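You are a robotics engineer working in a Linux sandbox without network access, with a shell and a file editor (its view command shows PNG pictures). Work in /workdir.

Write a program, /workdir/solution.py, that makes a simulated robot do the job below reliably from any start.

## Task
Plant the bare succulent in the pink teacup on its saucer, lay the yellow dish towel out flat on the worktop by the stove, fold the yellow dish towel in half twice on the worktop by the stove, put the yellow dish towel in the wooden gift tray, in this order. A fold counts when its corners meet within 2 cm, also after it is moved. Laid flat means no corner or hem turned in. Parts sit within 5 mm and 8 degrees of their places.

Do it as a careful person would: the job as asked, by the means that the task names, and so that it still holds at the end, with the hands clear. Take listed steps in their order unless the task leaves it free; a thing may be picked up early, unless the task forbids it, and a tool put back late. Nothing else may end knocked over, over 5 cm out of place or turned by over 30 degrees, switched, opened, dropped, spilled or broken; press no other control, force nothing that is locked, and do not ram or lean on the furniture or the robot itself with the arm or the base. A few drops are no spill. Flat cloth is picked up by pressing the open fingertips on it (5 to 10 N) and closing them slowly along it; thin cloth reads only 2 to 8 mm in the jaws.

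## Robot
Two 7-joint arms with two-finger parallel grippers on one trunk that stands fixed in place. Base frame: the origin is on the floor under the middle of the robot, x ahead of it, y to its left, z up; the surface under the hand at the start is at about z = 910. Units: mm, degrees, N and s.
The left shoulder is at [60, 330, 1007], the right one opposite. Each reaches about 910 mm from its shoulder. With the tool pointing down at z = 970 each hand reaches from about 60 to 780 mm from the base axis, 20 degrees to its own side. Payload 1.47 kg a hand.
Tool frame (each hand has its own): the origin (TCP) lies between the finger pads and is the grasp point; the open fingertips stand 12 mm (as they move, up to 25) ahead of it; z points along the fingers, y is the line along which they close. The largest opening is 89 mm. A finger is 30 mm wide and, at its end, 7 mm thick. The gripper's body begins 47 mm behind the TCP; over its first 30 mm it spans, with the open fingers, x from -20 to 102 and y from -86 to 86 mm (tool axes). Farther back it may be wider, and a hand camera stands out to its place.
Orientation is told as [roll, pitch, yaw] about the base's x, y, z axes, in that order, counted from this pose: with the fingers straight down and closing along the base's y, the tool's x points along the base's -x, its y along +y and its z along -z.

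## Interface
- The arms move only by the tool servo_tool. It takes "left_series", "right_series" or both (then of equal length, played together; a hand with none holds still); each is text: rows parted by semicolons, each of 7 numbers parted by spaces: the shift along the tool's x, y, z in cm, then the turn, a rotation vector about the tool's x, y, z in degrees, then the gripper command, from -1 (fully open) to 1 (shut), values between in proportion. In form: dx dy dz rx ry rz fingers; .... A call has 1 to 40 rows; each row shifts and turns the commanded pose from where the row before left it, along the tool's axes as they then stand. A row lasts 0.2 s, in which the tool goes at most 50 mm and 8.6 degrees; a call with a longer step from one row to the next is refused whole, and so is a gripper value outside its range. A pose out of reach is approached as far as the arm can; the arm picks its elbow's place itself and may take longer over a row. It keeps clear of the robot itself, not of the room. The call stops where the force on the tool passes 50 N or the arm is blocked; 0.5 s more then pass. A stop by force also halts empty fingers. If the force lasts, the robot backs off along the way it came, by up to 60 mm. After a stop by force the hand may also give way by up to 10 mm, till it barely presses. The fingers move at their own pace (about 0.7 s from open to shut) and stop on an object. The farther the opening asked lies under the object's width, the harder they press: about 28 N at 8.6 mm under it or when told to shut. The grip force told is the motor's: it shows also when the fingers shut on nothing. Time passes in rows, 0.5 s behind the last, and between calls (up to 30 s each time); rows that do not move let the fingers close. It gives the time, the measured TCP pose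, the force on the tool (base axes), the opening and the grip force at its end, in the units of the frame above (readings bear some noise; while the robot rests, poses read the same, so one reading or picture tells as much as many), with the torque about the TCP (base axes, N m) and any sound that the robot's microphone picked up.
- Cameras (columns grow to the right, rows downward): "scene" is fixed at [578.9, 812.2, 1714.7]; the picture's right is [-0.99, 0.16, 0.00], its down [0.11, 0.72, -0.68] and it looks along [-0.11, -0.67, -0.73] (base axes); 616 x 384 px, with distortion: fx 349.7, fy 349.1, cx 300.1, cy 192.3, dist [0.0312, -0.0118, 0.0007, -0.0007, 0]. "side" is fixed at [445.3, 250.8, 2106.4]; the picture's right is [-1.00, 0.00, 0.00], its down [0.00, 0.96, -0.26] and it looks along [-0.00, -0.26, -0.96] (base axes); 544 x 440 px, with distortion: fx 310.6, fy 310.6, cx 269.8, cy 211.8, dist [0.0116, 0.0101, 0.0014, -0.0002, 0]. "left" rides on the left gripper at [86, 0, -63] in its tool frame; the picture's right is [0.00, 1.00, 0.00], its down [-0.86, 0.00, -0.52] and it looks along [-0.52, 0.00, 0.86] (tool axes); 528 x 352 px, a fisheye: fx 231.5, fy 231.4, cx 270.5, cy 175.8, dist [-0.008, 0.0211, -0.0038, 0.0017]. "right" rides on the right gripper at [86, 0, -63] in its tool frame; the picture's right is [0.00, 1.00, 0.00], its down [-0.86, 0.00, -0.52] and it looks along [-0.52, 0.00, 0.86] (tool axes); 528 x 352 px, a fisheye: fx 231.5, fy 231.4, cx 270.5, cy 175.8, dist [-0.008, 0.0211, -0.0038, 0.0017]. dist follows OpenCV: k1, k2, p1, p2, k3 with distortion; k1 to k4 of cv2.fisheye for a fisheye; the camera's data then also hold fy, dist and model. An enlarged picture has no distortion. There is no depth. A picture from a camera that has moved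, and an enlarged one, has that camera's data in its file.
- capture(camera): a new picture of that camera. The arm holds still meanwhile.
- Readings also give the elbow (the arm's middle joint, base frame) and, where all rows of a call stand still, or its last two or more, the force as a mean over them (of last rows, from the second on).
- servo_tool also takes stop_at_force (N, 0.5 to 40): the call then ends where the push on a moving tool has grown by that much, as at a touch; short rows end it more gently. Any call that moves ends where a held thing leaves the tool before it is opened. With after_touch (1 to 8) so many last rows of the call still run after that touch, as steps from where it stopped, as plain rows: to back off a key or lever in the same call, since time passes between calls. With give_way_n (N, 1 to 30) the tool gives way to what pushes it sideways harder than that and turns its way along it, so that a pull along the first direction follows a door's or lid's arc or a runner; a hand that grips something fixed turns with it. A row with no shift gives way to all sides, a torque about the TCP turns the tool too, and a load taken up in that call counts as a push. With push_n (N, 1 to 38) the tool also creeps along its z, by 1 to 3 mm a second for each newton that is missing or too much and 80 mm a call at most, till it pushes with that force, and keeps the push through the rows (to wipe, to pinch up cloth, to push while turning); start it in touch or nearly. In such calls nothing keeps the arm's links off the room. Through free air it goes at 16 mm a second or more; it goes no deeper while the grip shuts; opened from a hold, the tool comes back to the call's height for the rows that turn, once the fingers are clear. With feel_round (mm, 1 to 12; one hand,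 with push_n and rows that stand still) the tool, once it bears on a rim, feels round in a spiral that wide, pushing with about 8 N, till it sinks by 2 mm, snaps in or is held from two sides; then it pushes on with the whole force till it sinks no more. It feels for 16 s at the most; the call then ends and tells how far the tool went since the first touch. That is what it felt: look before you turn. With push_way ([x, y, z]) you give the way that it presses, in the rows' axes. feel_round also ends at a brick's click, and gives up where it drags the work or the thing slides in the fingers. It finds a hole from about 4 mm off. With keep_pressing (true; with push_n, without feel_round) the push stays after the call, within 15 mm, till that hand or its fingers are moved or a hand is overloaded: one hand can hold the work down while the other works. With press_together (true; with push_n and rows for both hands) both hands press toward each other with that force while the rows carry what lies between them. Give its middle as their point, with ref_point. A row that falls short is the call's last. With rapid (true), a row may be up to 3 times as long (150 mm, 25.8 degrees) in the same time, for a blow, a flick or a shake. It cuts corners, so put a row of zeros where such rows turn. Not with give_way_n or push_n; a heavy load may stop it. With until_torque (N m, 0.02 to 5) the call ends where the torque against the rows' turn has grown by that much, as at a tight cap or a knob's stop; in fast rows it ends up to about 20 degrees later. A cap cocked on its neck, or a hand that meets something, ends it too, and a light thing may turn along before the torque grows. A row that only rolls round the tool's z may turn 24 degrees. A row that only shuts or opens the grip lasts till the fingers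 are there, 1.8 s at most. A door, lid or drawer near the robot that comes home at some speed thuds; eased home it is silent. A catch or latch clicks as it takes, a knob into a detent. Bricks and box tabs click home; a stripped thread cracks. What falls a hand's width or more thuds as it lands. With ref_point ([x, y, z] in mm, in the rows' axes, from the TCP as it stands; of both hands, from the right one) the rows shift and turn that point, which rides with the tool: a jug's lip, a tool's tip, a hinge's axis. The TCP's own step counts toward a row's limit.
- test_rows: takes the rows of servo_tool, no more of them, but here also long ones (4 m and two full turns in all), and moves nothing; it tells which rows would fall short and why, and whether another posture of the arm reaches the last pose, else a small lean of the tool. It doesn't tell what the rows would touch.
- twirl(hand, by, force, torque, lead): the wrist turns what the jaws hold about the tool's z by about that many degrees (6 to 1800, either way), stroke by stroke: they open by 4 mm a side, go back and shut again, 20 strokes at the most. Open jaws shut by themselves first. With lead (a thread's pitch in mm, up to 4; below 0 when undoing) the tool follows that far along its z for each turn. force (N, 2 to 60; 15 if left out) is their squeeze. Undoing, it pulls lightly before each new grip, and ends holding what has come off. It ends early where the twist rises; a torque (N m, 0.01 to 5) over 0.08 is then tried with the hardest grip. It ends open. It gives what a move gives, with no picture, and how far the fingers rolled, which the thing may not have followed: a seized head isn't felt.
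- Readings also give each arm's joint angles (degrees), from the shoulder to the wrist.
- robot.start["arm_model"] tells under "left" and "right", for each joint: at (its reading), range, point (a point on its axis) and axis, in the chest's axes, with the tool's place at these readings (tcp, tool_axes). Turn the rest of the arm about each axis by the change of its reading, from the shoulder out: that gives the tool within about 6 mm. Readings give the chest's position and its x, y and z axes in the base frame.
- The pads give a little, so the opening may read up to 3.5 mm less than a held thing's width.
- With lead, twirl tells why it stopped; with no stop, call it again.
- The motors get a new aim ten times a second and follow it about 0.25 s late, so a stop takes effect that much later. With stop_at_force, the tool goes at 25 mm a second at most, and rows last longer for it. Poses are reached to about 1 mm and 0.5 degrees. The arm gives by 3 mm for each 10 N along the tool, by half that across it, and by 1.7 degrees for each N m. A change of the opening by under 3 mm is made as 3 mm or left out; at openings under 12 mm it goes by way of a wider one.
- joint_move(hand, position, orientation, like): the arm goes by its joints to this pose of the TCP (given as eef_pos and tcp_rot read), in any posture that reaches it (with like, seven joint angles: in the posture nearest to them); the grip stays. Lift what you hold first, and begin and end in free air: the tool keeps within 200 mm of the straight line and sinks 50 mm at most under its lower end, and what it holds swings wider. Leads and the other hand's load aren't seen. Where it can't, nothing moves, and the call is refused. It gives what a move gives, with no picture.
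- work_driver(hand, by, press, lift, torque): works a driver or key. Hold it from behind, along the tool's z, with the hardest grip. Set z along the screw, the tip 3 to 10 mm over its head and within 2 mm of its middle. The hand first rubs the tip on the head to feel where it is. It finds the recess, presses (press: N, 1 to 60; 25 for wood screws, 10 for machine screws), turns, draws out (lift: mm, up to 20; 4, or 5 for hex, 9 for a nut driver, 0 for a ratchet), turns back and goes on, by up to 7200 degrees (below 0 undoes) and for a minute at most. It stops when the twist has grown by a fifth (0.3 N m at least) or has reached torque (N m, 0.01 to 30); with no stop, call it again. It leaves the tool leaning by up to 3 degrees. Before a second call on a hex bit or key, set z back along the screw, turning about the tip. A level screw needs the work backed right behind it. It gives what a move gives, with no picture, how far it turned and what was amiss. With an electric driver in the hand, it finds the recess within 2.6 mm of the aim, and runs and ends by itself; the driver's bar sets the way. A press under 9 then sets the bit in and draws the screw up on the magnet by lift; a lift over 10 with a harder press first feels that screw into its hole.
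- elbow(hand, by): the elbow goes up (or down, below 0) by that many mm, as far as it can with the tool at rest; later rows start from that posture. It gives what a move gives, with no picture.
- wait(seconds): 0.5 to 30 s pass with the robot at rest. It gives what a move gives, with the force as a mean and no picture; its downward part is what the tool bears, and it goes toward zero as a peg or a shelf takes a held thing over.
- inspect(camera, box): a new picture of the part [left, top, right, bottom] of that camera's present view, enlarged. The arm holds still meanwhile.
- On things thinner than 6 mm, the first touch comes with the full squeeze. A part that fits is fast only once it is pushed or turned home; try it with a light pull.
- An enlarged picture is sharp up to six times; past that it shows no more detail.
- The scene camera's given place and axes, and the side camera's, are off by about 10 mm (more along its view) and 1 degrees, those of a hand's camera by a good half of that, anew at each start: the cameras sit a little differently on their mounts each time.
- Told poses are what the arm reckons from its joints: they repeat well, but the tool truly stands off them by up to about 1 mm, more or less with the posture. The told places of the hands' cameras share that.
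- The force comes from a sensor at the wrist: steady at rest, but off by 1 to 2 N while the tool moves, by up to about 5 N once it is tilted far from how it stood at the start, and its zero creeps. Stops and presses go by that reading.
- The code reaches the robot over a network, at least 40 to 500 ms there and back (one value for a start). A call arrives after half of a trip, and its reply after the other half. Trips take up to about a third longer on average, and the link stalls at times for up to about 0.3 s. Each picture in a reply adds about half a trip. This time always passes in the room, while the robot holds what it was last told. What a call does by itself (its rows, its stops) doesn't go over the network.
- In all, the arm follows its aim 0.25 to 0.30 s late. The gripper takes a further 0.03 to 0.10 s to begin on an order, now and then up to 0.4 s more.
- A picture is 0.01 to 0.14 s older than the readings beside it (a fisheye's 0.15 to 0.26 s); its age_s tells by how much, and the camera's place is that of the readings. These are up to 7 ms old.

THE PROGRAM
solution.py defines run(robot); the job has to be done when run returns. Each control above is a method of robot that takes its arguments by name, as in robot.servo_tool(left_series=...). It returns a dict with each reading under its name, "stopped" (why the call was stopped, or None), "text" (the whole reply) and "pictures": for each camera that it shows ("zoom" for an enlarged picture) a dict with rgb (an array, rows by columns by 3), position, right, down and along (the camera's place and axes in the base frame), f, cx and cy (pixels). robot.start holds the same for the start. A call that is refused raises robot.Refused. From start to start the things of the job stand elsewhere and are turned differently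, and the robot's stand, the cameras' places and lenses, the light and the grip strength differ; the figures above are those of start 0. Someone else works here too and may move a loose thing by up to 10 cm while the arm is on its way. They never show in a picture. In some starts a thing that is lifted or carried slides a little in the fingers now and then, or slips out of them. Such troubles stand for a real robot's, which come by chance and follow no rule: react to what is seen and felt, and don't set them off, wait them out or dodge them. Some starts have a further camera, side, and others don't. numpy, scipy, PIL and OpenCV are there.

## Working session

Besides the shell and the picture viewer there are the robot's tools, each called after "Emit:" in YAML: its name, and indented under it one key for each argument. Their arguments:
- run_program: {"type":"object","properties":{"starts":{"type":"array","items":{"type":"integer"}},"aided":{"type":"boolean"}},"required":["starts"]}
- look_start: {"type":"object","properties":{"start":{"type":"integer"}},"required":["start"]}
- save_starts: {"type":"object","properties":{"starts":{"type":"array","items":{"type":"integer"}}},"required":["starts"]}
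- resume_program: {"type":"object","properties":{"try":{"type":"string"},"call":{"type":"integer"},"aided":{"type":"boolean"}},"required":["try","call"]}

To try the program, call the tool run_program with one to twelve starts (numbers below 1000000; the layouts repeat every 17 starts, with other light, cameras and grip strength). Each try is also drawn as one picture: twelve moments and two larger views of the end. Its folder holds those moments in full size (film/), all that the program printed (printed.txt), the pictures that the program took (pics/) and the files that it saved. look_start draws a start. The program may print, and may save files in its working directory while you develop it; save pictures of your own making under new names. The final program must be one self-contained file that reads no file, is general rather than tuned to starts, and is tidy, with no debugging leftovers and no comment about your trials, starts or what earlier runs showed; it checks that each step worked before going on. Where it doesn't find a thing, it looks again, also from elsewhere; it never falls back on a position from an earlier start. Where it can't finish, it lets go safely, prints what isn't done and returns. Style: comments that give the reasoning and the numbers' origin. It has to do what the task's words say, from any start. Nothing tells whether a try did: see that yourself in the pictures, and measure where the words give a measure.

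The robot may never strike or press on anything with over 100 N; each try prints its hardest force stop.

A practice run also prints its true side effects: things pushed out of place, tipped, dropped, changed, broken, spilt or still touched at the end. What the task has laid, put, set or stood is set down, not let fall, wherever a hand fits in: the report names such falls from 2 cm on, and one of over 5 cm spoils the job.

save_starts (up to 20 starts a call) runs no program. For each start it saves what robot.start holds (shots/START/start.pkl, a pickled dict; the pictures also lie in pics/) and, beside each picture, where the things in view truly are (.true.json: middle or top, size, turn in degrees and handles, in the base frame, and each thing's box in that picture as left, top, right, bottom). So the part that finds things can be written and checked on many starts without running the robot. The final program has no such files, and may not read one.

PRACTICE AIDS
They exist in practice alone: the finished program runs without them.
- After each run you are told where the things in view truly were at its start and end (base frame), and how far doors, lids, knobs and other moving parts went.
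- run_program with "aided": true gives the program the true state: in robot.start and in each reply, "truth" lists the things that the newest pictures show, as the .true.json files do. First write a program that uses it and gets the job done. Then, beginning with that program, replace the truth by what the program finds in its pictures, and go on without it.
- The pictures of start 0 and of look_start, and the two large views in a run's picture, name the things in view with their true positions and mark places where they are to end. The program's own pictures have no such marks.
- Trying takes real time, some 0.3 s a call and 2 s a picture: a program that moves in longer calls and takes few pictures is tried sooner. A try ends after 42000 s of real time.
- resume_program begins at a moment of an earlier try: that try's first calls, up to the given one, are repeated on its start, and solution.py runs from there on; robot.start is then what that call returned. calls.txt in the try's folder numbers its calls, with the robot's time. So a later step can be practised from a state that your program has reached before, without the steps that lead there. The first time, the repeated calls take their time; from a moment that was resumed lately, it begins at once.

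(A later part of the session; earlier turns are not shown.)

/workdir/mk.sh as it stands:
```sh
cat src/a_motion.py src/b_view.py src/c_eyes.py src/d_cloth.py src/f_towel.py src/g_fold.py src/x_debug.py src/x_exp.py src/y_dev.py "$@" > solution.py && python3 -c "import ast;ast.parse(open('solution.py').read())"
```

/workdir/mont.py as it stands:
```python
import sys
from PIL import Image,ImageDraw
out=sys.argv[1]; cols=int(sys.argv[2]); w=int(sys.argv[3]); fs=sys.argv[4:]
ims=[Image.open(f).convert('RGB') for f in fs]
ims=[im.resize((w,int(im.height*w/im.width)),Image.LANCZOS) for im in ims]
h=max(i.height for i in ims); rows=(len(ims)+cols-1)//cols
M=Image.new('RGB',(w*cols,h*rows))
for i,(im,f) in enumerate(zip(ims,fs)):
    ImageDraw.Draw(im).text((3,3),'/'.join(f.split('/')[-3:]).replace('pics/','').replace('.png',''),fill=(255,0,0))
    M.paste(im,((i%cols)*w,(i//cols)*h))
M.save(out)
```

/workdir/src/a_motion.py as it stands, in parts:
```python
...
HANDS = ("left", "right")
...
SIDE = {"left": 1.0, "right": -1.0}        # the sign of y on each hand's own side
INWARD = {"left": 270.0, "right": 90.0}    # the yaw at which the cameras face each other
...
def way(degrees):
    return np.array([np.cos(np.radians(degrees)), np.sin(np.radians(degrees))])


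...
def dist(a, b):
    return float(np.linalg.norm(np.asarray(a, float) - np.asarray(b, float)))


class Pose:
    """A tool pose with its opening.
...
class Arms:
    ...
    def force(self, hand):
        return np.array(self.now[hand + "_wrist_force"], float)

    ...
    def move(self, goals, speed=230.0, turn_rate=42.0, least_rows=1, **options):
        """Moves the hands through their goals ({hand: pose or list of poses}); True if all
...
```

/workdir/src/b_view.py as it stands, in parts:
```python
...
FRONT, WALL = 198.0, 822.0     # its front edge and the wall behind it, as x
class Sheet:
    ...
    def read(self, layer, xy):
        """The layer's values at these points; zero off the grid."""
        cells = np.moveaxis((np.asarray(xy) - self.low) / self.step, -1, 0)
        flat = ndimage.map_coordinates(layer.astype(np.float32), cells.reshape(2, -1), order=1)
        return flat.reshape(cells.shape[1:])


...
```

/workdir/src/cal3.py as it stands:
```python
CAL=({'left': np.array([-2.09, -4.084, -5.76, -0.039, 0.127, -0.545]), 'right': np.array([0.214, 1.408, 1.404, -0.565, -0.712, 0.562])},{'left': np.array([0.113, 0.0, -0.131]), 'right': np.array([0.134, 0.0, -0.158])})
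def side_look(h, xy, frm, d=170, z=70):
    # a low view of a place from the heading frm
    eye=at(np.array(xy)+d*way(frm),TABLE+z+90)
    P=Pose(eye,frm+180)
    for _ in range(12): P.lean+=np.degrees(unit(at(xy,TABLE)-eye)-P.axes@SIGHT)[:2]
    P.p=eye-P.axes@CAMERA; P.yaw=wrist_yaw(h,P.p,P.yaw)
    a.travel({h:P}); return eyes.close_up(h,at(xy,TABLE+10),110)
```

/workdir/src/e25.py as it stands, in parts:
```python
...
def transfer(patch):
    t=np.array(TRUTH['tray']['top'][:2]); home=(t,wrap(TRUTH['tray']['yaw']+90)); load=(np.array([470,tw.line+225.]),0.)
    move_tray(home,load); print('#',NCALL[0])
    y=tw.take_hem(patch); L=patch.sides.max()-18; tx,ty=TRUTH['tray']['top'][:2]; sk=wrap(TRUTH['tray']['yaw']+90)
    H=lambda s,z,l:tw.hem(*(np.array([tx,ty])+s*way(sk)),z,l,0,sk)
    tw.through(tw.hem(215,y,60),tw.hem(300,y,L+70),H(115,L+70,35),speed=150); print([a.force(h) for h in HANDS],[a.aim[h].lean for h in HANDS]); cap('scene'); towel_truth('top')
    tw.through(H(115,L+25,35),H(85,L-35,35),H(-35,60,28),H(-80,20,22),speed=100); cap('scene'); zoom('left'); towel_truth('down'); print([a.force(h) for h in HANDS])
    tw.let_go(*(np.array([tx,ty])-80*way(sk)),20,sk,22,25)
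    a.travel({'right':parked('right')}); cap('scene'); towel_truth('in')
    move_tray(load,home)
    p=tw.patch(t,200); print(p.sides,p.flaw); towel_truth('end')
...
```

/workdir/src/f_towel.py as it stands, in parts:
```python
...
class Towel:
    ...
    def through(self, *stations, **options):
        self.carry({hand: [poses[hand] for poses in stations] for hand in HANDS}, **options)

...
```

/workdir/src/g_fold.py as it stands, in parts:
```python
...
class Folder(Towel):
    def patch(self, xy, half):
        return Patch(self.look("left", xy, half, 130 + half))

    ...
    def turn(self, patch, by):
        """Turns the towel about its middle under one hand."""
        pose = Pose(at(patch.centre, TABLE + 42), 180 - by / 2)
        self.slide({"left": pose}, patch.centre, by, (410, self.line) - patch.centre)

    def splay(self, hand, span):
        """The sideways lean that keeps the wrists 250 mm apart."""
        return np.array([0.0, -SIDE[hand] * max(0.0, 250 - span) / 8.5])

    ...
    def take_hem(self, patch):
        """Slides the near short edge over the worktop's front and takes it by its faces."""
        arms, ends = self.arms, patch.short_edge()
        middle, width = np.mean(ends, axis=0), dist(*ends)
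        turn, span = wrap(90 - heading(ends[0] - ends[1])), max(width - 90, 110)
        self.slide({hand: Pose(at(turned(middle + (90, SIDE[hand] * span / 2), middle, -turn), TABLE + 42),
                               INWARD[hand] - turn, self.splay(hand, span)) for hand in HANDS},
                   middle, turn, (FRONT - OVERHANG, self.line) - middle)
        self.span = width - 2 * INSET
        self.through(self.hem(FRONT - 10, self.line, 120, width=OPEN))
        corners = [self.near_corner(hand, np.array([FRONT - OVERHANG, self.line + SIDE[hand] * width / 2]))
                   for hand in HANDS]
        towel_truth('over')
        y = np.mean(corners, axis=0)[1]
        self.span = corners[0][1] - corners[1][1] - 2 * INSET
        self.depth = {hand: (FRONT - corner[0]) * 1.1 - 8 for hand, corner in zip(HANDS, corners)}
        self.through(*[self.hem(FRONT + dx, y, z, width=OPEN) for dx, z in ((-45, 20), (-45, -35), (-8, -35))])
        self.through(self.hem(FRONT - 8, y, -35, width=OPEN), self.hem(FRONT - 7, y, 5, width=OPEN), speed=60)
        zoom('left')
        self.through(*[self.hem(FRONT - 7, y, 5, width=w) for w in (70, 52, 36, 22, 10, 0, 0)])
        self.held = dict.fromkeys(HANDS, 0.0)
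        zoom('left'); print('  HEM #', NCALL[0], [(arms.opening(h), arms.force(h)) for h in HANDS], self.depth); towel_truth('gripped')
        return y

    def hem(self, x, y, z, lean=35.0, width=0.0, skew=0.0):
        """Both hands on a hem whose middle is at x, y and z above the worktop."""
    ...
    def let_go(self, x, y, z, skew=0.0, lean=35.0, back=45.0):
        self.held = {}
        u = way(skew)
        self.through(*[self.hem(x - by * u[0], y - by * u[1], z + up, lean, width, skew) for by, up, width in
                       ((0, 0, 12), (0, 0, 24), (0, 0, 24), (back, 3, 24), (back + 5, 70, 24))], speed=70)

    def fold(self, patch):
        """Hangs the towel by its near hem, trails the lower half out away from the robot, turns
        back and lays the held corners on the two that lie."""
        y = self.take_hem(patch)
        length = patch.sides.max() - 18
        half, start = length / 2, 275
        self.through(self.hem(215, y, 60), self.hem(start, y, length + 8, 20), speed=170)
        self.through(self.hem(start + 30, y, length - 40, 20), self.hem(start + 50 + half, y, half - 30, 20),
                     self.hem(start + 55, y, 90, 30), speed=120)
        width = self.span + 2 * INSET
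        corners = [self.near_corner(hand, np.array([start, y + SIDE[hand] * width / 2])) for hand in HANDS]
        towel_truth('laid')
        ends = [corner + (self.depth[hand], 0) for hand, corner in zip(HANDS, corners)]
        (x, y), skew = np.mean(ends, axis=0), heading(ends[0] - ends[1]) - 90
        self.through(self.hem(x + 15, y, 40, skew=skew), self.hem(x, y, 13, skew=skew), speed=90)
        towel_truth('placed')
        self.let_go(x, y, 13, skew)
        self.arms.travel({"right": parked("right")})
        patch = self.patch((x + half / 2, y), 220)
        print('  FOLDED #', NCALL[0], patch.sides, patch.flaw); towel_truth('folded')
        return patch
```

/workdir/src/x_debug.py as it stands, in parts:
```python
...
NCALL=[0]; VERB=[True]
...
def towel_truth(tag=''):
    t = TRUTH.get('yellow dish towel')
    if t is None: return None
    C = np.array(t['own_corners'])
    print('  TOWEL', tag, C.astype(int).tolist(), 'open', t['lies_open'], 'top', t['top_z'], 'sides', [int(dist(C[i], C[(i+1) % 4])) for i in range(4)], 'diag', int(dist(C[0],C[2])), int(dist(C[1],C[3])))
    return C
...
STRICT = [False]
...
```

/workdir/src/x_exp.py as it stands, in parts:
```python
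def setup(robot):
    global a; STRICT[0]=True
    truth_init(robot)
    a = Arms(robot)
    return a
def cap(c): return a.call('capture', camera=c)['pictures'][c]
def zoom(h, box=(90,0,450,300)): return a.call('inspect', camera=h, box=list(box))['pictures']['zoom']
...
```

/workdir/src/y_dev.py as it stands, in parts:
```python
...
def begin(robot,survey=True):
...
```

View /workdir/v/m.png

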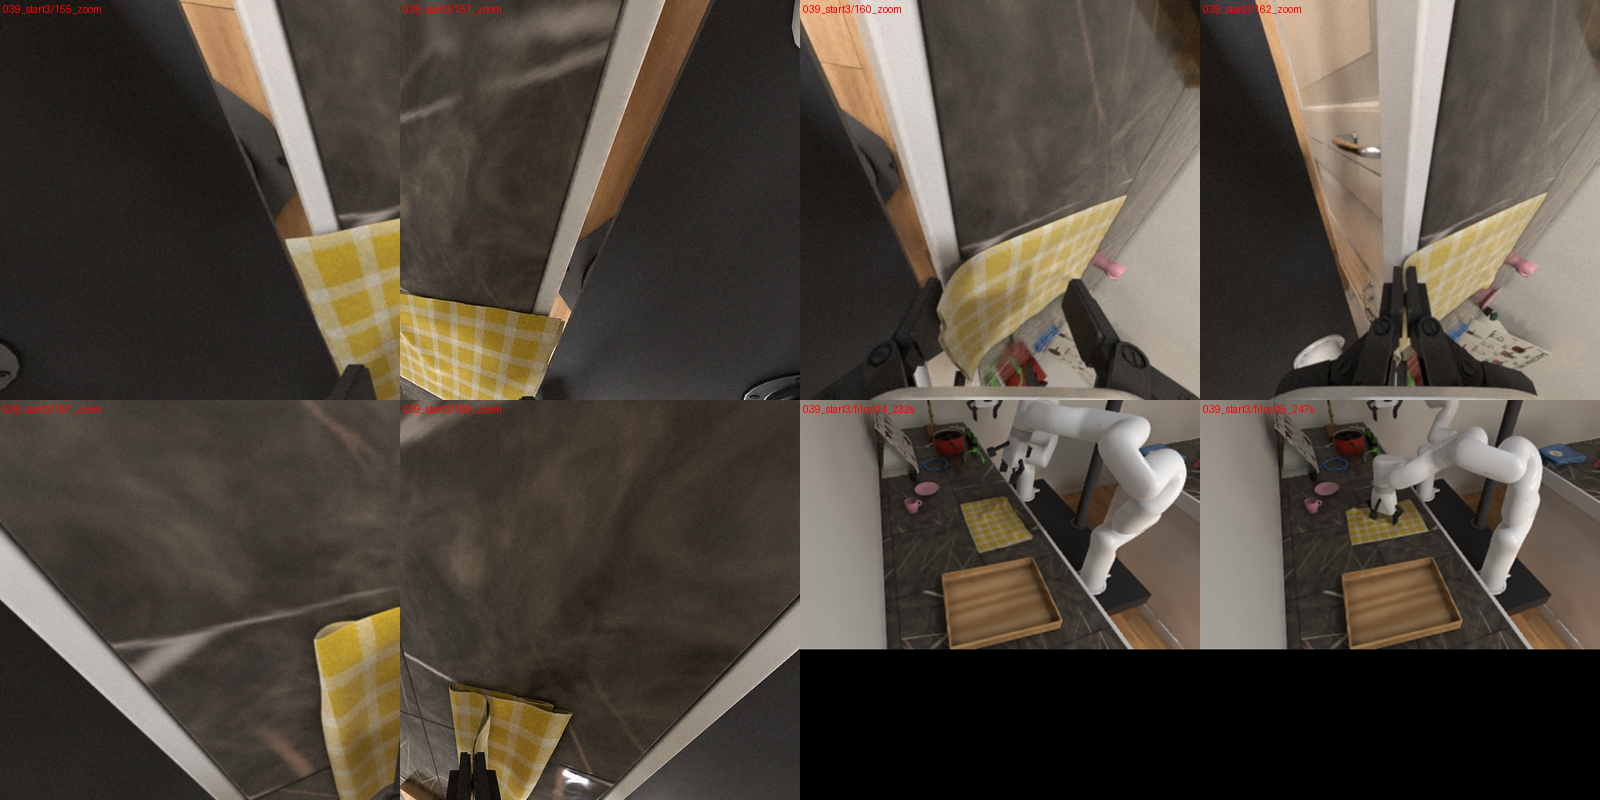

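```bash
cd /workdir && cat > src/e26.py <<'E'
def run(robot):
    global tw
    setup(robot); VERB[0]=False; STRICT[0]=False
    tw=Folder(a,None,0); 
    a.move({h:Pose((330,SIDE[h]*150,1100),INWARD[h]) for h in HANDS})
    for span,sp,L,y in ((110,8,35,0),(110,4,35,0),(110,0,35,0),(110,6,35,-25),(110,6,30,25),(270,0,35,25),(270,0,30,25),(180,0,35,25)):
        tw.span=span; tw.splay=lambda h,s:np.array([0.,-SIDE[h]*sp]); out=[]
        path=[tw.hem(190,y,120,L,88),tw.hem(162,y,20,L,88),tw.hem(162,y,-35,L,88),tw.hem(190,y,-35,L,88),tw.hem(191,y,5,L,88),tw.hem(215,y,60,L)]
        if span==110: path+=[tw.hem(300,y,270),tw.hem(610,y+225,270),tw.hem(530,y+225,180),tw.hem(375,y+225,60,22),tw.hem(300,y,200)]
        else: L2=span*1.6; path+=[tw.hem(165,y,L2+15,20),tw.hem(165,y,L2-50,20),tw.hem(275+.84*L2,y,.33*L2+10,20),tw.hem(330,y,90,30)]
        for P in path:
            ok=a.move(P); out.append(f"{'ok' if ok else 'X'}{max(np.linalg.norm(a.force(h)) for h in HANDS):.0f}")
        print(span,sp,L,y,' '.join(out), [P[h].lean.round() for P in path[7:8] for h in HANDS])
E
sh mk.sh src/e26.py
```

```text
(no output)
```

Emit:
run_program:
  starts: [4]
  aided: true

```text
start 4: the program ran to its end; ended at 156 s after 86 calls; force stops 0; side effects: none; picture: runs/040_start4/film.png
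truly, at the start (base frame, mm): small pink saucer middle [536.0, -353.0, 919.0], turned -81.0 degrees; pink teacup middle [663.0, -267.0, 936.0], turned -63.0 degrees; bare succulent middle [684.0, -448.0, 945.0], turned -152.0 degrees; yellow dish towel middle [559.0, -6.0, 933.0], its own corners [[477.0, 102.0, 922.0], [572.0, 69.0, 923.0], [613.0, -117.0, 911.0], [497.0, 37.0, 946.0]], 19% lying open; worktop by the stove top [510.0, 0.0, 910.0], turned -90.0 degrees; tray top [535.0, 471.0, 917.0], turned -83.0 degrees
truly, at the end (base frame, mm): small pink saucer middle [536.0, -353.0, 919.0], turned -81.0 degrees; pink teacup middle [663.0, -267.0, 936.0], turned -63.0 degrees; bare succulent middle [684.0, -448.0, 945.0], turned -152.0 degrees; yellow dish towel middle [559.0, -6.0, 933.0], its own corners [[477.0, 102.0, 922.0], [572.0, 69.0, 923.0], [613.0, -117.0, 911.0], [497.0, 37.0, 946.0]], 19% lying open; worktop by the stove top [510.0, 0.0, 910.0], turned -90.0 degrees; tray top [535.0, 471.0, 917.0], turned -83.0 degrees; wooden gift tray middle [535.0, 471.0, 930.0], turned -83.0 degrees
110 8 35 0 ok1 ok1 ok1 ok1 ok2 ok1 ok1 ok1 ok1 ok1 ok1 [array([35., -8.]), array([41., 13.])]
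110 4 35 0 ok1 ok1 ok1 ok1 ok2 ok1 ok1 ok1 ok1 ok1 ok1 [array([35., -4.]), array([42., 11.])]
110 0 35 0 ok3 ok3 ok3 ok4 ok3 ok4 ok5 ok1 ok1 ok1 ok1 [array([35.,  0.]), array([45., 10.])]
110 6 35 -25 ok1 ok1 ok1 ok1 ok1 ok1 ok1 ok2 ok1 ok1 ok1 [array([35., -6.]), array([40., 10.])]
110 6 30 25 ok1 ok1 ok1 ok1 ok1 ok1 ok1 ok1 ok1 ok1 ok1 [array([35., -6.]), array([44., 14.])]
270 0 35 25 ok1 ok2 ok1 ok1 ok1 ok1 ok1 ok0 ok1 ok1 [array([20.,  0.]), array([20.,  0.])]
270 0 30 25 ok1 ok1 ok1 ok1 ok1 ok1 ok1 ok1 ok1 ok1 [array([20.,  0.]), array([20.,  0.])]
180 0 35 25 ok1 ok1 ok1 ok1 ok1 ok1 ok1 ok1 ok1 ok0 [array([20.,  0.]), array([20.,  0.])]
```

```bash
cd /workdir && python3 - <<'E'
s=open('src/g_fold.py').read()
s=s.replace("max(0.0, 250 - span) / 8.5","max(0.0, 170 - span) / 8.5").replace("wrists 250 mm","wrists 170 mm")
s=s.replace("((-45, 20), (-45, -35), (-8, -35))","((-37, 20), (-37, -35), (-8, -35))")
s=s.replace("* 1.1 - 8 for","* 1.1 - 5 for")
s=s.replace("""        half, start = length / 2, 275
        self.through(self.hem(215, y, 60), self.hem(start, y, length + 8, 20), speed=170)
        self.through(self.hem(start + 30, y, length - 40, 20), self.hem(start + 50 + half, y, half - 30, 20),
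                     self.hem(start + 55, y, 90, 30), speed=120)
""","""        half, start = length / 2, 285
        self.through(self.hem(200, y, 70), self.hem(200, y, length + 15, 20), self.hem(150, y, length + 15, 20),
                     self.hem(150, y, length - 60, 20), speed=170)
        cap('scene'); towel_truth('hang')
        self.through(self.hem(150 + 0.5 * length, y, 0.55 * length, 20), self.hem(start + 0.84 * length, y, 0.33 * length, 20), speed=140)
        cap('scene'); towel_truth('drawn')
        self.through(self.hem(start + 0.5 * length, y, 0.33 * length, 20), self.hem(start + 65, y, 90, 30), speed=140)
""")
open('src/g_fold.py','w').write(s)
s=open('src/e25.py').read()
s=s.replace("H(115,L+70,35)","H(135,L+70,35)").replace("H(115,L+25,35),H(85,L-35,35),H(-35,60,28),H(-80,20,22)","H(130,L+20,35),H(60,L-30,35),H(-50,60,28),H(-90,20,22)").replace("-80*way(sk)","-90*way(sk)").replace("20,sk,22,25)","20,sk,22,18)")
i=s.index("def run(robot)")
s=s[:i]+'''def run(robot):
    global tw
    begin(robot,False); tw=Folder(a,eyes,tw.middle); tw.line=0
    p=tw.patch((410,0),220)
    p=tw.fold(p)
    tw.turn(p,-90)
    p=tw.patch((410,0),170); print('#',NCALL[0],p.sides,p.flaw); towel_truth('turned')
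    transfer(p)
'''
open('src/e25.py','w').write(s)
E
sh mk.sh src/cal3.py src/e25.py
```

```text
(no output)
```

Emit:
resume_program:
  try: "039_start3"
  call: 115
  aided: true

```text
start 3: the program ran to its end; ended at 372 s after 76 calls; force stops 0; side effects: none; picture: runs/041_start3/film.png
truly, at the start (base frame, mm): small pink saucer middle [609.0, -307.0, 919.0], turned -119.0 degrees; pink teacup middle [682.0, -174.0, 936.0], turned 177.0 degrees; bare succulent middle [657.0, -434.0, 945.0], turned 106.0 degrees; yellow dish towel middle [588.0, -21.0, 935.0], its own corners [[465.0, 30.0, 925.0], [568.0, 74.0, 912.0], [693.0, -127.0, 911.0], [529.0, 4.0, 932.0]], 20% lying open; worktop by the stove top [510.0, 0.0, 910.0], turned -90.0 degrees; tray top [496.0, 391.0, 917.0], turned -96.0 degrees; green trellis dome middle [308.0, -550.0, 948.0], turned -90.0 degrees; blue trellis hoop middle [526.0, -550.0, 918.0], turned -90.0 degrees; wooden gift tray middle [496.0, 391.0, 930.0], turned -96.0 degrees
truly, at the end (base frame, mm): small pink saucer middle [609.0, -307.0, 919.0], turned -119.0 degrees; pink teacup middle [682.0, -174.0, 936.0], turned 177.0 degrees; bare succulent middle [657.0, -434.0, 945.0], turned 106.0 degrees; yellow dish towel middle [488.0, 391.0, 921.0], its own corners [[394.0, 490.0, 918.0], [386.0, 458.0, 921.0], [380.0, 456.0, 918.0], [392.0, 488.0, 921.0]], 28% lying open; worktop by the stove top [510.0, 0.0, 910.0], turned -90.0 degrees; tray top [494.0, 392.0, 917.0], turned -96.0 degrees; wooden gift tray middle [494.0, 392.0, 930.0], turned -96.0 degrees; green trellis dome middle [308.0, -550.0, 948.0], turned -90.0 degrees; sweet pea seedling middle [257.0, -670.0, 951.0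], turned -90.0 degrees; blue trellis hoop middle [526.0, -550.0, 918.0], turned -90.0 degrees; sweet pea seedling middle [257.0, -742.0, 951.0], turned -90.0 degrees; old red saucepan middle [402.0, -675.0, 962.0], turned -90.0 degrees
truly, parts that move: middle back unit cupboard door turns from 0 (shut) to 94 (open) degrees: 0 at the start, 0 to 0 on the way, 0 at the end
L hang [[146, -107, 1174], [165, -106, 858], [169, -113, 859], [147, -111, 1172]] open 0.06 top 1174.0 sides [316, 8, 313, 4] diag 315 314
  TOWEL drawn [[534, -108, 1030], [305, -101, 915], [306, -107, 911], [536, -112, 1029]] open 0.4 top 1031.0 sides [256, 7, 258, 4] diag 257 257
   corner left [308.  119.8]
   corner right [ 300.  -109.8]
  TOWEL laid [[341, -109, 1017], [304, -101, 915], [305, -107, 911], [343, -112, 1016]] open 0.23 top 1017.0 sides [108, 7, 111, 3] diag 111 108
  TOWEL placed [[309, -102, 941], [297, -99, 913], [298, -104, 911], [310, -106, 940]] open 0.24 top 941.0 sides [30, 5, 31, 4] diag 32 30
  FOLDED # 33 [157.4 239.3 139.3 235.8] 5.966662600423355
  TOWEL folded [[284, -99, 911], [298, -99, 914], [299, -104, 911], [283, -101, 918]] open 0.25 top 942.0 sides [14, 5, 17, 7] diag 15 15
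# 40 [240.2 137.7 232.7 157.7] 6.336098809062907
  TOWEL turned [[309, 82, 911], [307, 68, 914], [301, 67, 911], [306, 84, 917]] open 0.25 top 946.0 sides [14, 6, 18, 7] diag 17 16
 rim 7.1 [-0.1 -0.4  0.3]
 rim 7.1 [-0.8  1.1  0.1]
{'name': 'tray', 'top': [469.0, 224.0, 917.0], 'size': [236.0, 306.0], 'yaw': -90.0}
# 45
   corner left [176.5  88. ]
   corner right [176.1 -74.9]
  TOWEL over [[196, 92, 911], [181, 62, 913], [177, 59, 908], [181, 86, 911]] open 0.25 top 946.0 sides [33, 7, 27, 16] diag 38 24
  HEM # 60 [(6.0, array([0.9, 0.1, 4.6])), (7.1, array([ 1.7, -0.3,  6.3]))] {'left': np.float64(18.636523655217022), 'right': np.float64(19.11347742992935)}
  TOWEL gripped [[188, 93, 914], [182, 62, 926], [180, 59, 929], [181, 89, 926]] open 0.25 top 946.0 sides [33, 4, 30, 14] diag 38 27
[array([-0.2, -0.4, -0.2]), array([-0.1,  0.6, -0.2])] [array([35.4, -6.2]), array([42.7, 12.5])]
  TOWEL top [[601, 311, 1204], [596, 279, 1215], [594, 276, 1217], [596, 306, 1215]] open 0.07 top 1223.0 sides [34, 4, 30, 13] diag 37 27
  TOWEL down [[377, 312, 935], [374, 279, 946], [372, 277, 949], [373, 306, 945]] open 0.26 top 957.0 sides [34, 4, 29, 12] diag 38 27
[array([ 1. , -0.1,  4.3]), array([1.1, 0.2, 3.6])]
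  TOWEL in [[361, 311, 918], [355, 280, 921], [350, 277, 918], [358, 309, 921]] open 0.29 top 934.0 sides [31, 6, 33, 4] diag 35 29
 rim 7.1 [-0.2 -0.4 -0.1]
 rim 6.9 [-0.1 -1.3  0.2]
{'name': 'tray', 'top': [494.0, 392.0, 917.0], 'size': [236.0, 306.0], 'yaw': -96.0}
[240.3 170.8 239.8 173.9] 7.335148007453122
  TOWEL end [[394, 490, 918], [386, 458, 921], [380, 456, 918], [392, 488, 921]] open 0.28 top 934.0 sides [33, 7, 34, 4] diag 36 30
```

```bash
cd /workdir && r=$(ls -d runs/* | tail -1); head -12 $r/printed.txt | cut -c1-170; python3 mont.py v/m.png 5 320 $(ls $r/c*.png | tail -7) $(ls $r/pics/*scene.png | tail -7) $(ls $r/pics/*zoom.png | tail -2 | head -1)
```

```text
cy 50
   corner left [173.1 115. ]
   corner right [ 175.4 -115.8]
  TOWEL over [[176, -110, 903], [485, -111, 911], [481, -114, 911], [179, -114, 912]] open 0.49 top 927.0 sides [309, 5, 302, 10] diag 305 306
  HEM # 18 [(2.4, array([-0.2,  0.3,  0.4])), (3.2, array([0.5, 0.3, 2.5]))] {'left': np.float64(22.36986625223646), 'right': np.float64(19.836467238274263)}
  TOWEL gripped [[179, -108, 932], [483, -111, 911], [480, -114, 912], [180, -111, 931]] open 0.49 top 932.0 sides [304, 4, 300, 3] diag 301 303
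  TOWEL hang [[146, -107, 1174], [165, -106, 858], [169, -113, 859], [147, -111, 1172]] open 0.06 top 1174.0 sides [316, 8, 313, 4] diag 315 314
  TOWEL drawn [[534, -108, 1030], [305, -101, 915], [306, -107, 911], [536, -112, 1029]] open 0.4 top 1031.0 sides [256, 7, 258, 4] diag 257 257
   corner left [308.  119.8]
   corner right [ 300.  -109.8]
  TOWEL laid [[341, -109, 1017], [304, -101, 915], [305, -107, 911], [343, -112, 1016]] open 0.23 top 1017.0 sides [108, 7, 111, 3] diag 111 108
  TOWEL placed [[309, -102, 941], [297, -99, 913], [298, -104, 911], [310, -106, 940]] open 0.24 top 941.0 sides [30, 5, 31, 4] diag 32 30
```

View /workdir/v/m.png

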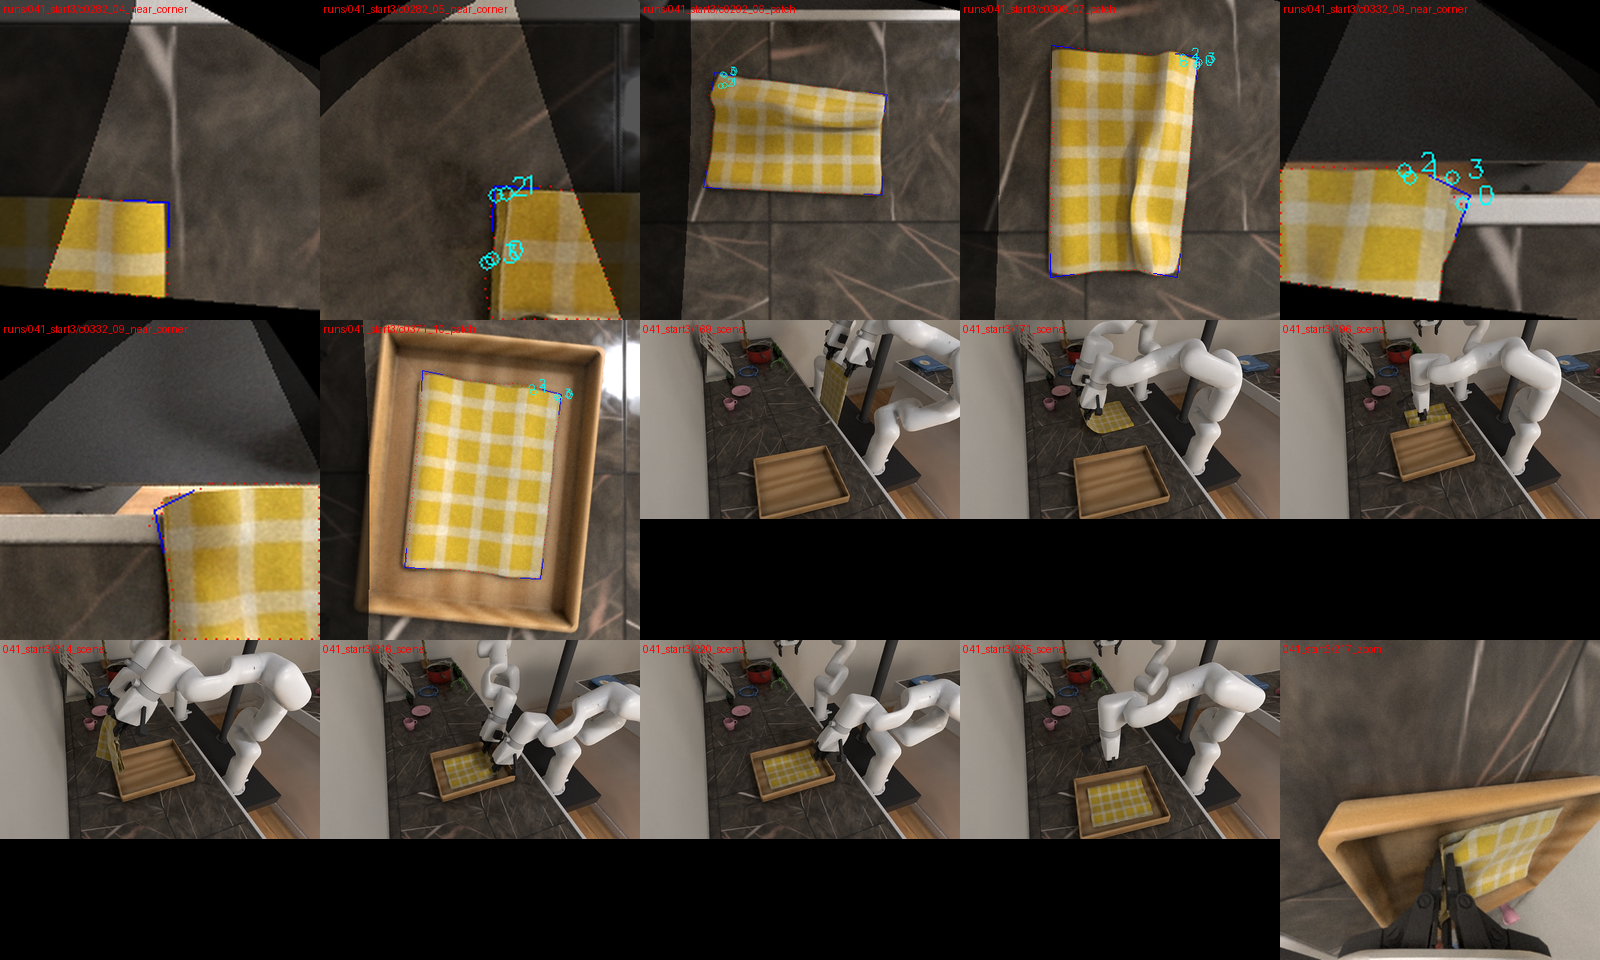

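```bash
cd /workdir && python3 - <<'E'
s=open('src/g_fold.py').read()
s=s.replace("self.hem(start + 0.84 * length, y, 0.33 * length, 20)","self.hem(start + 0.8 * length, y, 0.3 * length, 20)")
s=s.replace("self.through(self.hem(start + 0.5 * length, y, 0.33 * length, 20), self.hem(start + 65, y, 90, 30), speed=140)",
 "self.through(self.hem(start + 0.55 * length, y, 0.27 * length, 20), self.hem(start + 100, y, 60, 15), speed=140)")
s=s.replace("""        self.through(self.hem(x + 15, y, 40, skew=skew), self.hem(x, y, 13, skew=skew), speed=90)
        towel_truth('placed')
        self.let_go(x, y, 13, skew)
""","""        self.through(self.hem(x + 30, y, 28, 45, skew=skew), self.hem(x + 3, y, 19, 45, skew=skew), speed=90)
        print('   pad', x + 3, y, skew, [self.arms.force(h) for h in HANDS]); towel_truth('placed')
        self.let_go(x + 3, y, 19, skew, 45)
""")
s=s.replace("self.hem(FRONT - 7, y, 5,","self.hem(FRONT - 7, y, 7,").replace("* 1.1 - 5 for","* 1.1 - 6 for")
s=s.replace("cap('scene'); towel_truth('hang')","").replace("cap('scene'); towel_truth('drawn')","").replace("zoom('left')\n","\n")
open('src/g_fold.py','w').write(s)
s=open('src/e25.py').read()
s=s.replace("H(-90,20,22)","H(-85,25,22)").replace("-90*way(sk)","-85*way(sk)").replace("20,sk,22,18)","25,sk,22,18)")
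i=s.index("def run(robot)")
s=s[:i]+'''def run(robot):
    global tw
    begin(robot,False); tw=Folder(a,eyes,tw.middle); tw.line=0
    p=tw.patch((460,40),250); print(p.sides,p.flaw)
    p=tw.fold(p)
    tw.turn(p,90)
    p=tw.patch((410,0),220); print('#',NCALL[0],p.sides,p.flaw); towel_truth('turned')
    p=tw.fold(p)
    tw.turn(p,-90)
    p=tw.patch((410,0),170); print('#',NCALL[0],p.sides,p.flaw); towel_truth('turned')
    transfer(p)
'''
open('src/e25.py','w').write(s)
s=open('src/x_debug.py').read()
s=s.replace("""print('  TOWEL', tag, C.astype(int).tolist(), 'open', t['lies_open'], 'top', t['top_z'], 'sides', [int(dist(C[i], C[(i+1) % 4])) for i in range(4)], 'diag', int(dist(C[0],C[2])), int(dist(C[1],C[3])))""",
"""print('  T', tag, *[','.join(str(int(v)) for v in c-[0,0,910]) for c in C], 'open', t['lies_open'], 'top', int(t['top_z']-910), 'd', *[int(dist(C[i], C[(i+1) % 4])) for i in range(4)], int(dist(C[0],C[2])), int(dist(C[1],C[3])))""")
open('src/x_debug.py','w').write(s)
E
sh mk.sh src/cal3.py src/e25.py
```

```text
(no output)
```

Emit:
resume_program:
  try: "021_start3"
  call: 80
  aided: true

```text
start 3: the program crashed; ended at 281 s after 58 calls; force stops 0; side effects: gift towel is still touched; picture: runs/042_start3/film.png
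truly, at the start (base frame, mm): small pink saucer middle [609.0, -307.0, 919.0], turned -119.0 degrees; pink teacup middle [682.0, -174.0, 936.0], turned 177.0 degrees; bare succulent middle [657.0, -434.0, 945.0], turned 106.0 degrees; yellow dish towel middle [588.0, -21.0, 935.0], its own corners [[465.0, 30.0, 925.0], [568.0, 74.0, 912.0], [693.0, -127.0, 911.0], [529.0, 4.0, 932.0]], 20% lying open; worktop by the stove top [510.0, 0.0, 910.0], turned -90.0 degrees; tray top [496.0, 391.0, 917.0], turned -96.0 degrees; green trellis dome middle [308.0, -550.0, 948.0], turned -90.0 degrees; blue trellis hoop middle [526.0, -550.0, 918.0], turned -90.0 degrees; wooden gift tray middle [496.0, 391.0, 930.0], turned -96.0 degrees
truly, at the end (base frame, mm): small pink saucer middle [609.0, -307.0, 919.0], turned -119.0 degrees; pink teacup middle [682.0, -174.0, 936.0], turned 177.0 degrees; bare succulent middle [657.0, -434.0, 945.0], turned 106.0 degrees; yellow dish towel middle [397.0, 8.0, 928.0], its own corners [[381.0, -119.0, 989.0], [285.0, -83.0, 914.0], [295.0, -85.0, 911.0], [381.0, -99.0, 994.0]], 30% lying open; worktop by the stove top [510.0, 0.0, 910.0], turned -90.0 degrees; tray top [496.0, 391.0, 917.0], turned -96.0 degrees; wooden gift tray middle [496.0, 391.0, 930.0], turned -96.0 degrees
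truly, parts that move: middle back unit cupboard door turns from 0 (shut) to 94 (open) degrees: 0 at the start, 0 to 0 on the way, 0 at the end
cy 50
[462.5 309.6 451.  321.6] 19.757926864810962
   corner left [175. 159.]
   corner right [ 175.  -158.1]
  T over 627,163,2 629,-141,5 177,-155,-1 177,158,-5 open 0.99 top 9 d 304 452 313 450 551 542
  HEM # 17 [(2.0, array([0. , 0.5, 0.6])), (2.0, array([0.1, 0.1, 0. ]))] {'left': np.float64(19.3), 'right': np.float64(19.3)}
  T gripped 623,165,2 626,-140,5 181,-152,21 179,154,24 open 0.99 top 24 d 305 445 306 444 544 535
   corner left [269. 168.]
   corner right [ 267.  -143.5]
  T laid 273,165,5 271,-143,1 381,-153,79 380,153,79 open 0.59 top 79 d 308 135 306 130 343 324
   pad 290.27919062154405 12.245016511496786 -0.3755689038997332 [array([0.2, 0.2, 0.3]), array([ 0. ,  0.3, -0.5])]
  T placed 252,165,5 260,-143,1 277,-141,33 276,167,33 open 0.52 top 33 d 308 36 308 36 308 312
  FOLDED # 30 [228.8 318.3 231.6 307.6] 6.687476438108498
  T folded 251,165,1 260,-143,1 272,-144,7 270,169,4 open 0.52 top 19 d 308 13 313 19 309 312
# 37 [318.  231.7 321.4 229.9] 8.558706328508764
  T turned 255,-114,1 562,-121,1 564,-108,5 253,-94,4 open 0.51 top 19 d 307 13 311 20 309 310
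   corner left [170.  106.1]
   corner right [ 172.  -120.6]
  T over 177,-121,-6 485,-117,1 487,-104,6 174,-102,-3 open 0.51 top 19 d 308 14 313 19 310 311
  HEM # 51 [(2.8, array([1.7, 0.2, 6.4])), (4.1, array([0.5, 0.4, 1.9]))] {'left': np.float64(24.800334215561524), 'right': np.float64(22.59573232058498)}
  T gripped 180,-118,23 480,-105,1 479,-92,8 178,-99,29 open 0.49 top 35 d 301 14 301 20 300 303
   corner left [305.1 137.5]
solution.py:790: RuntimeWarning: invalid value encountered in subtract
  corner[axis] = np.median([np.min(ring[np.abs(ring[:, 1 - axis] - mark) < 3, axis], initial=np.inf)
   corner right [inf inf]
Traceback (most recent call last):
  File "solution.py", line 1007, in run
    p=tw.fold(p)
  File "solution.py", line 851, in fold
    corners = [self.near_corner(hand, np.array([start, y + SIDE[hand] * width / 2])) for hand in HANDS]
               ~~~~~~~~~~~~~~~~^^^^^^^^^^^^^^^^^^^^^^^^^^^^^^^^^^^^^^^^^^^^^^^^^^^^^
  File "solution.py", line 795, in near_corner
    raise Again("a corner is not where it should be")
<run_path>.Again: a corner is not where it should be
```

```bash
cd /workdir && r=$(ls -d runs/* | tail -1); head -16 $r/printed.txt | cut -c1-170; python3 mont.py v/m.png 6 260 $(ls $r/c*patch.png)
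```

```text
cy 50
[462.5 309.6 451.  321.6] 19.757926864810962
   corner left [175. 159.]
   corner right [ 175.  -158.1]
  T over 627,163,2 629,-141,5 177,-155,-1 177,158,-5 open 0.99 top 9 d 304 452 313 450 551 542
  HEM # 17 [(2.0, array([0. , 0.5, 0.6])), (2.0, array([0.1, 0.1, 0. ]))] {'left': np.float64(19.3), 'right': np.float64(19.3)}
  T gripped 623,165,2 626,-140,5 181,-152,21 179,154,24 open 0.99 top 24 d 305 445 306 444 544 535
   corner left [269. 168.]
   corner right [ 267.  -143.5]
  T laid 273,165,5 271,-143,1 381,-153,79 380,153,79 open 0.59 top 79 d 308 135 306 130 343 324
   pad 290.27919062154405 12.245016511496786 -0.3755689038997332 [array([0.2, 0.2, 0.3]), array([ 0. ,  0.3, -0.5])]
  T placed 252,165,5 260,-143,1 277,-141,33 276,167,33 open 0.52 top 33 d 308 36 308 36 308 312
  FOLDED # 30 [228.8 318.3 231.6 307.6] 6.687476438108498
  T folded 251,165,1 260,-143,1 272,-144,7 270,169,4 open 0.52 top 19 d 308 13 313 19 309 312
# 37 [318.  231.7 321.4 229.9] 8.558706328508764
  T turned 255,-114,1 562,-121,1 564,-108,5 253,-94,4 open 0.51 top 19 d 307 13 311 20 309 310
```

View /workdir/v/m.png

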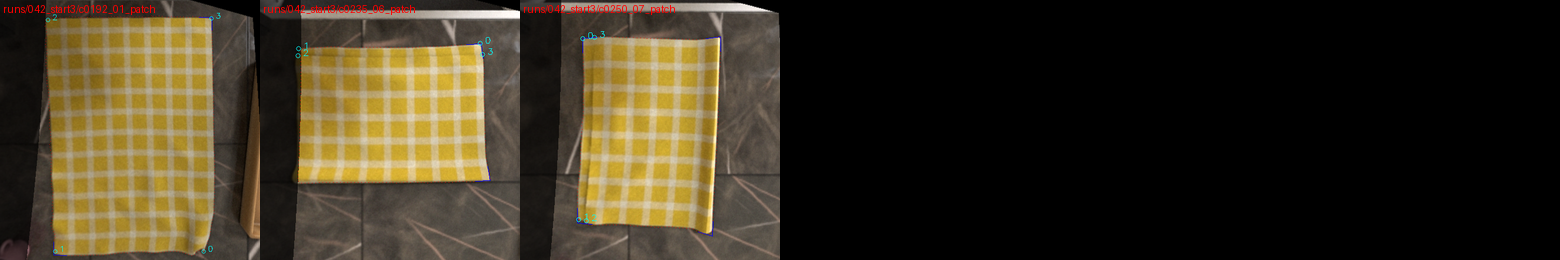

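```bash
cd /workdir && r=runs/042_start3; python3 mont.py v/m.png 3 520 $(ls $r/pics/*zoom.png | tail -3) $(ls $r/pics/*left.png | tail -1) $(ls $r/pics/*right.png | tail -1) $(ls $r/film/*.png | tail -1)
```

```text
(no output)
```

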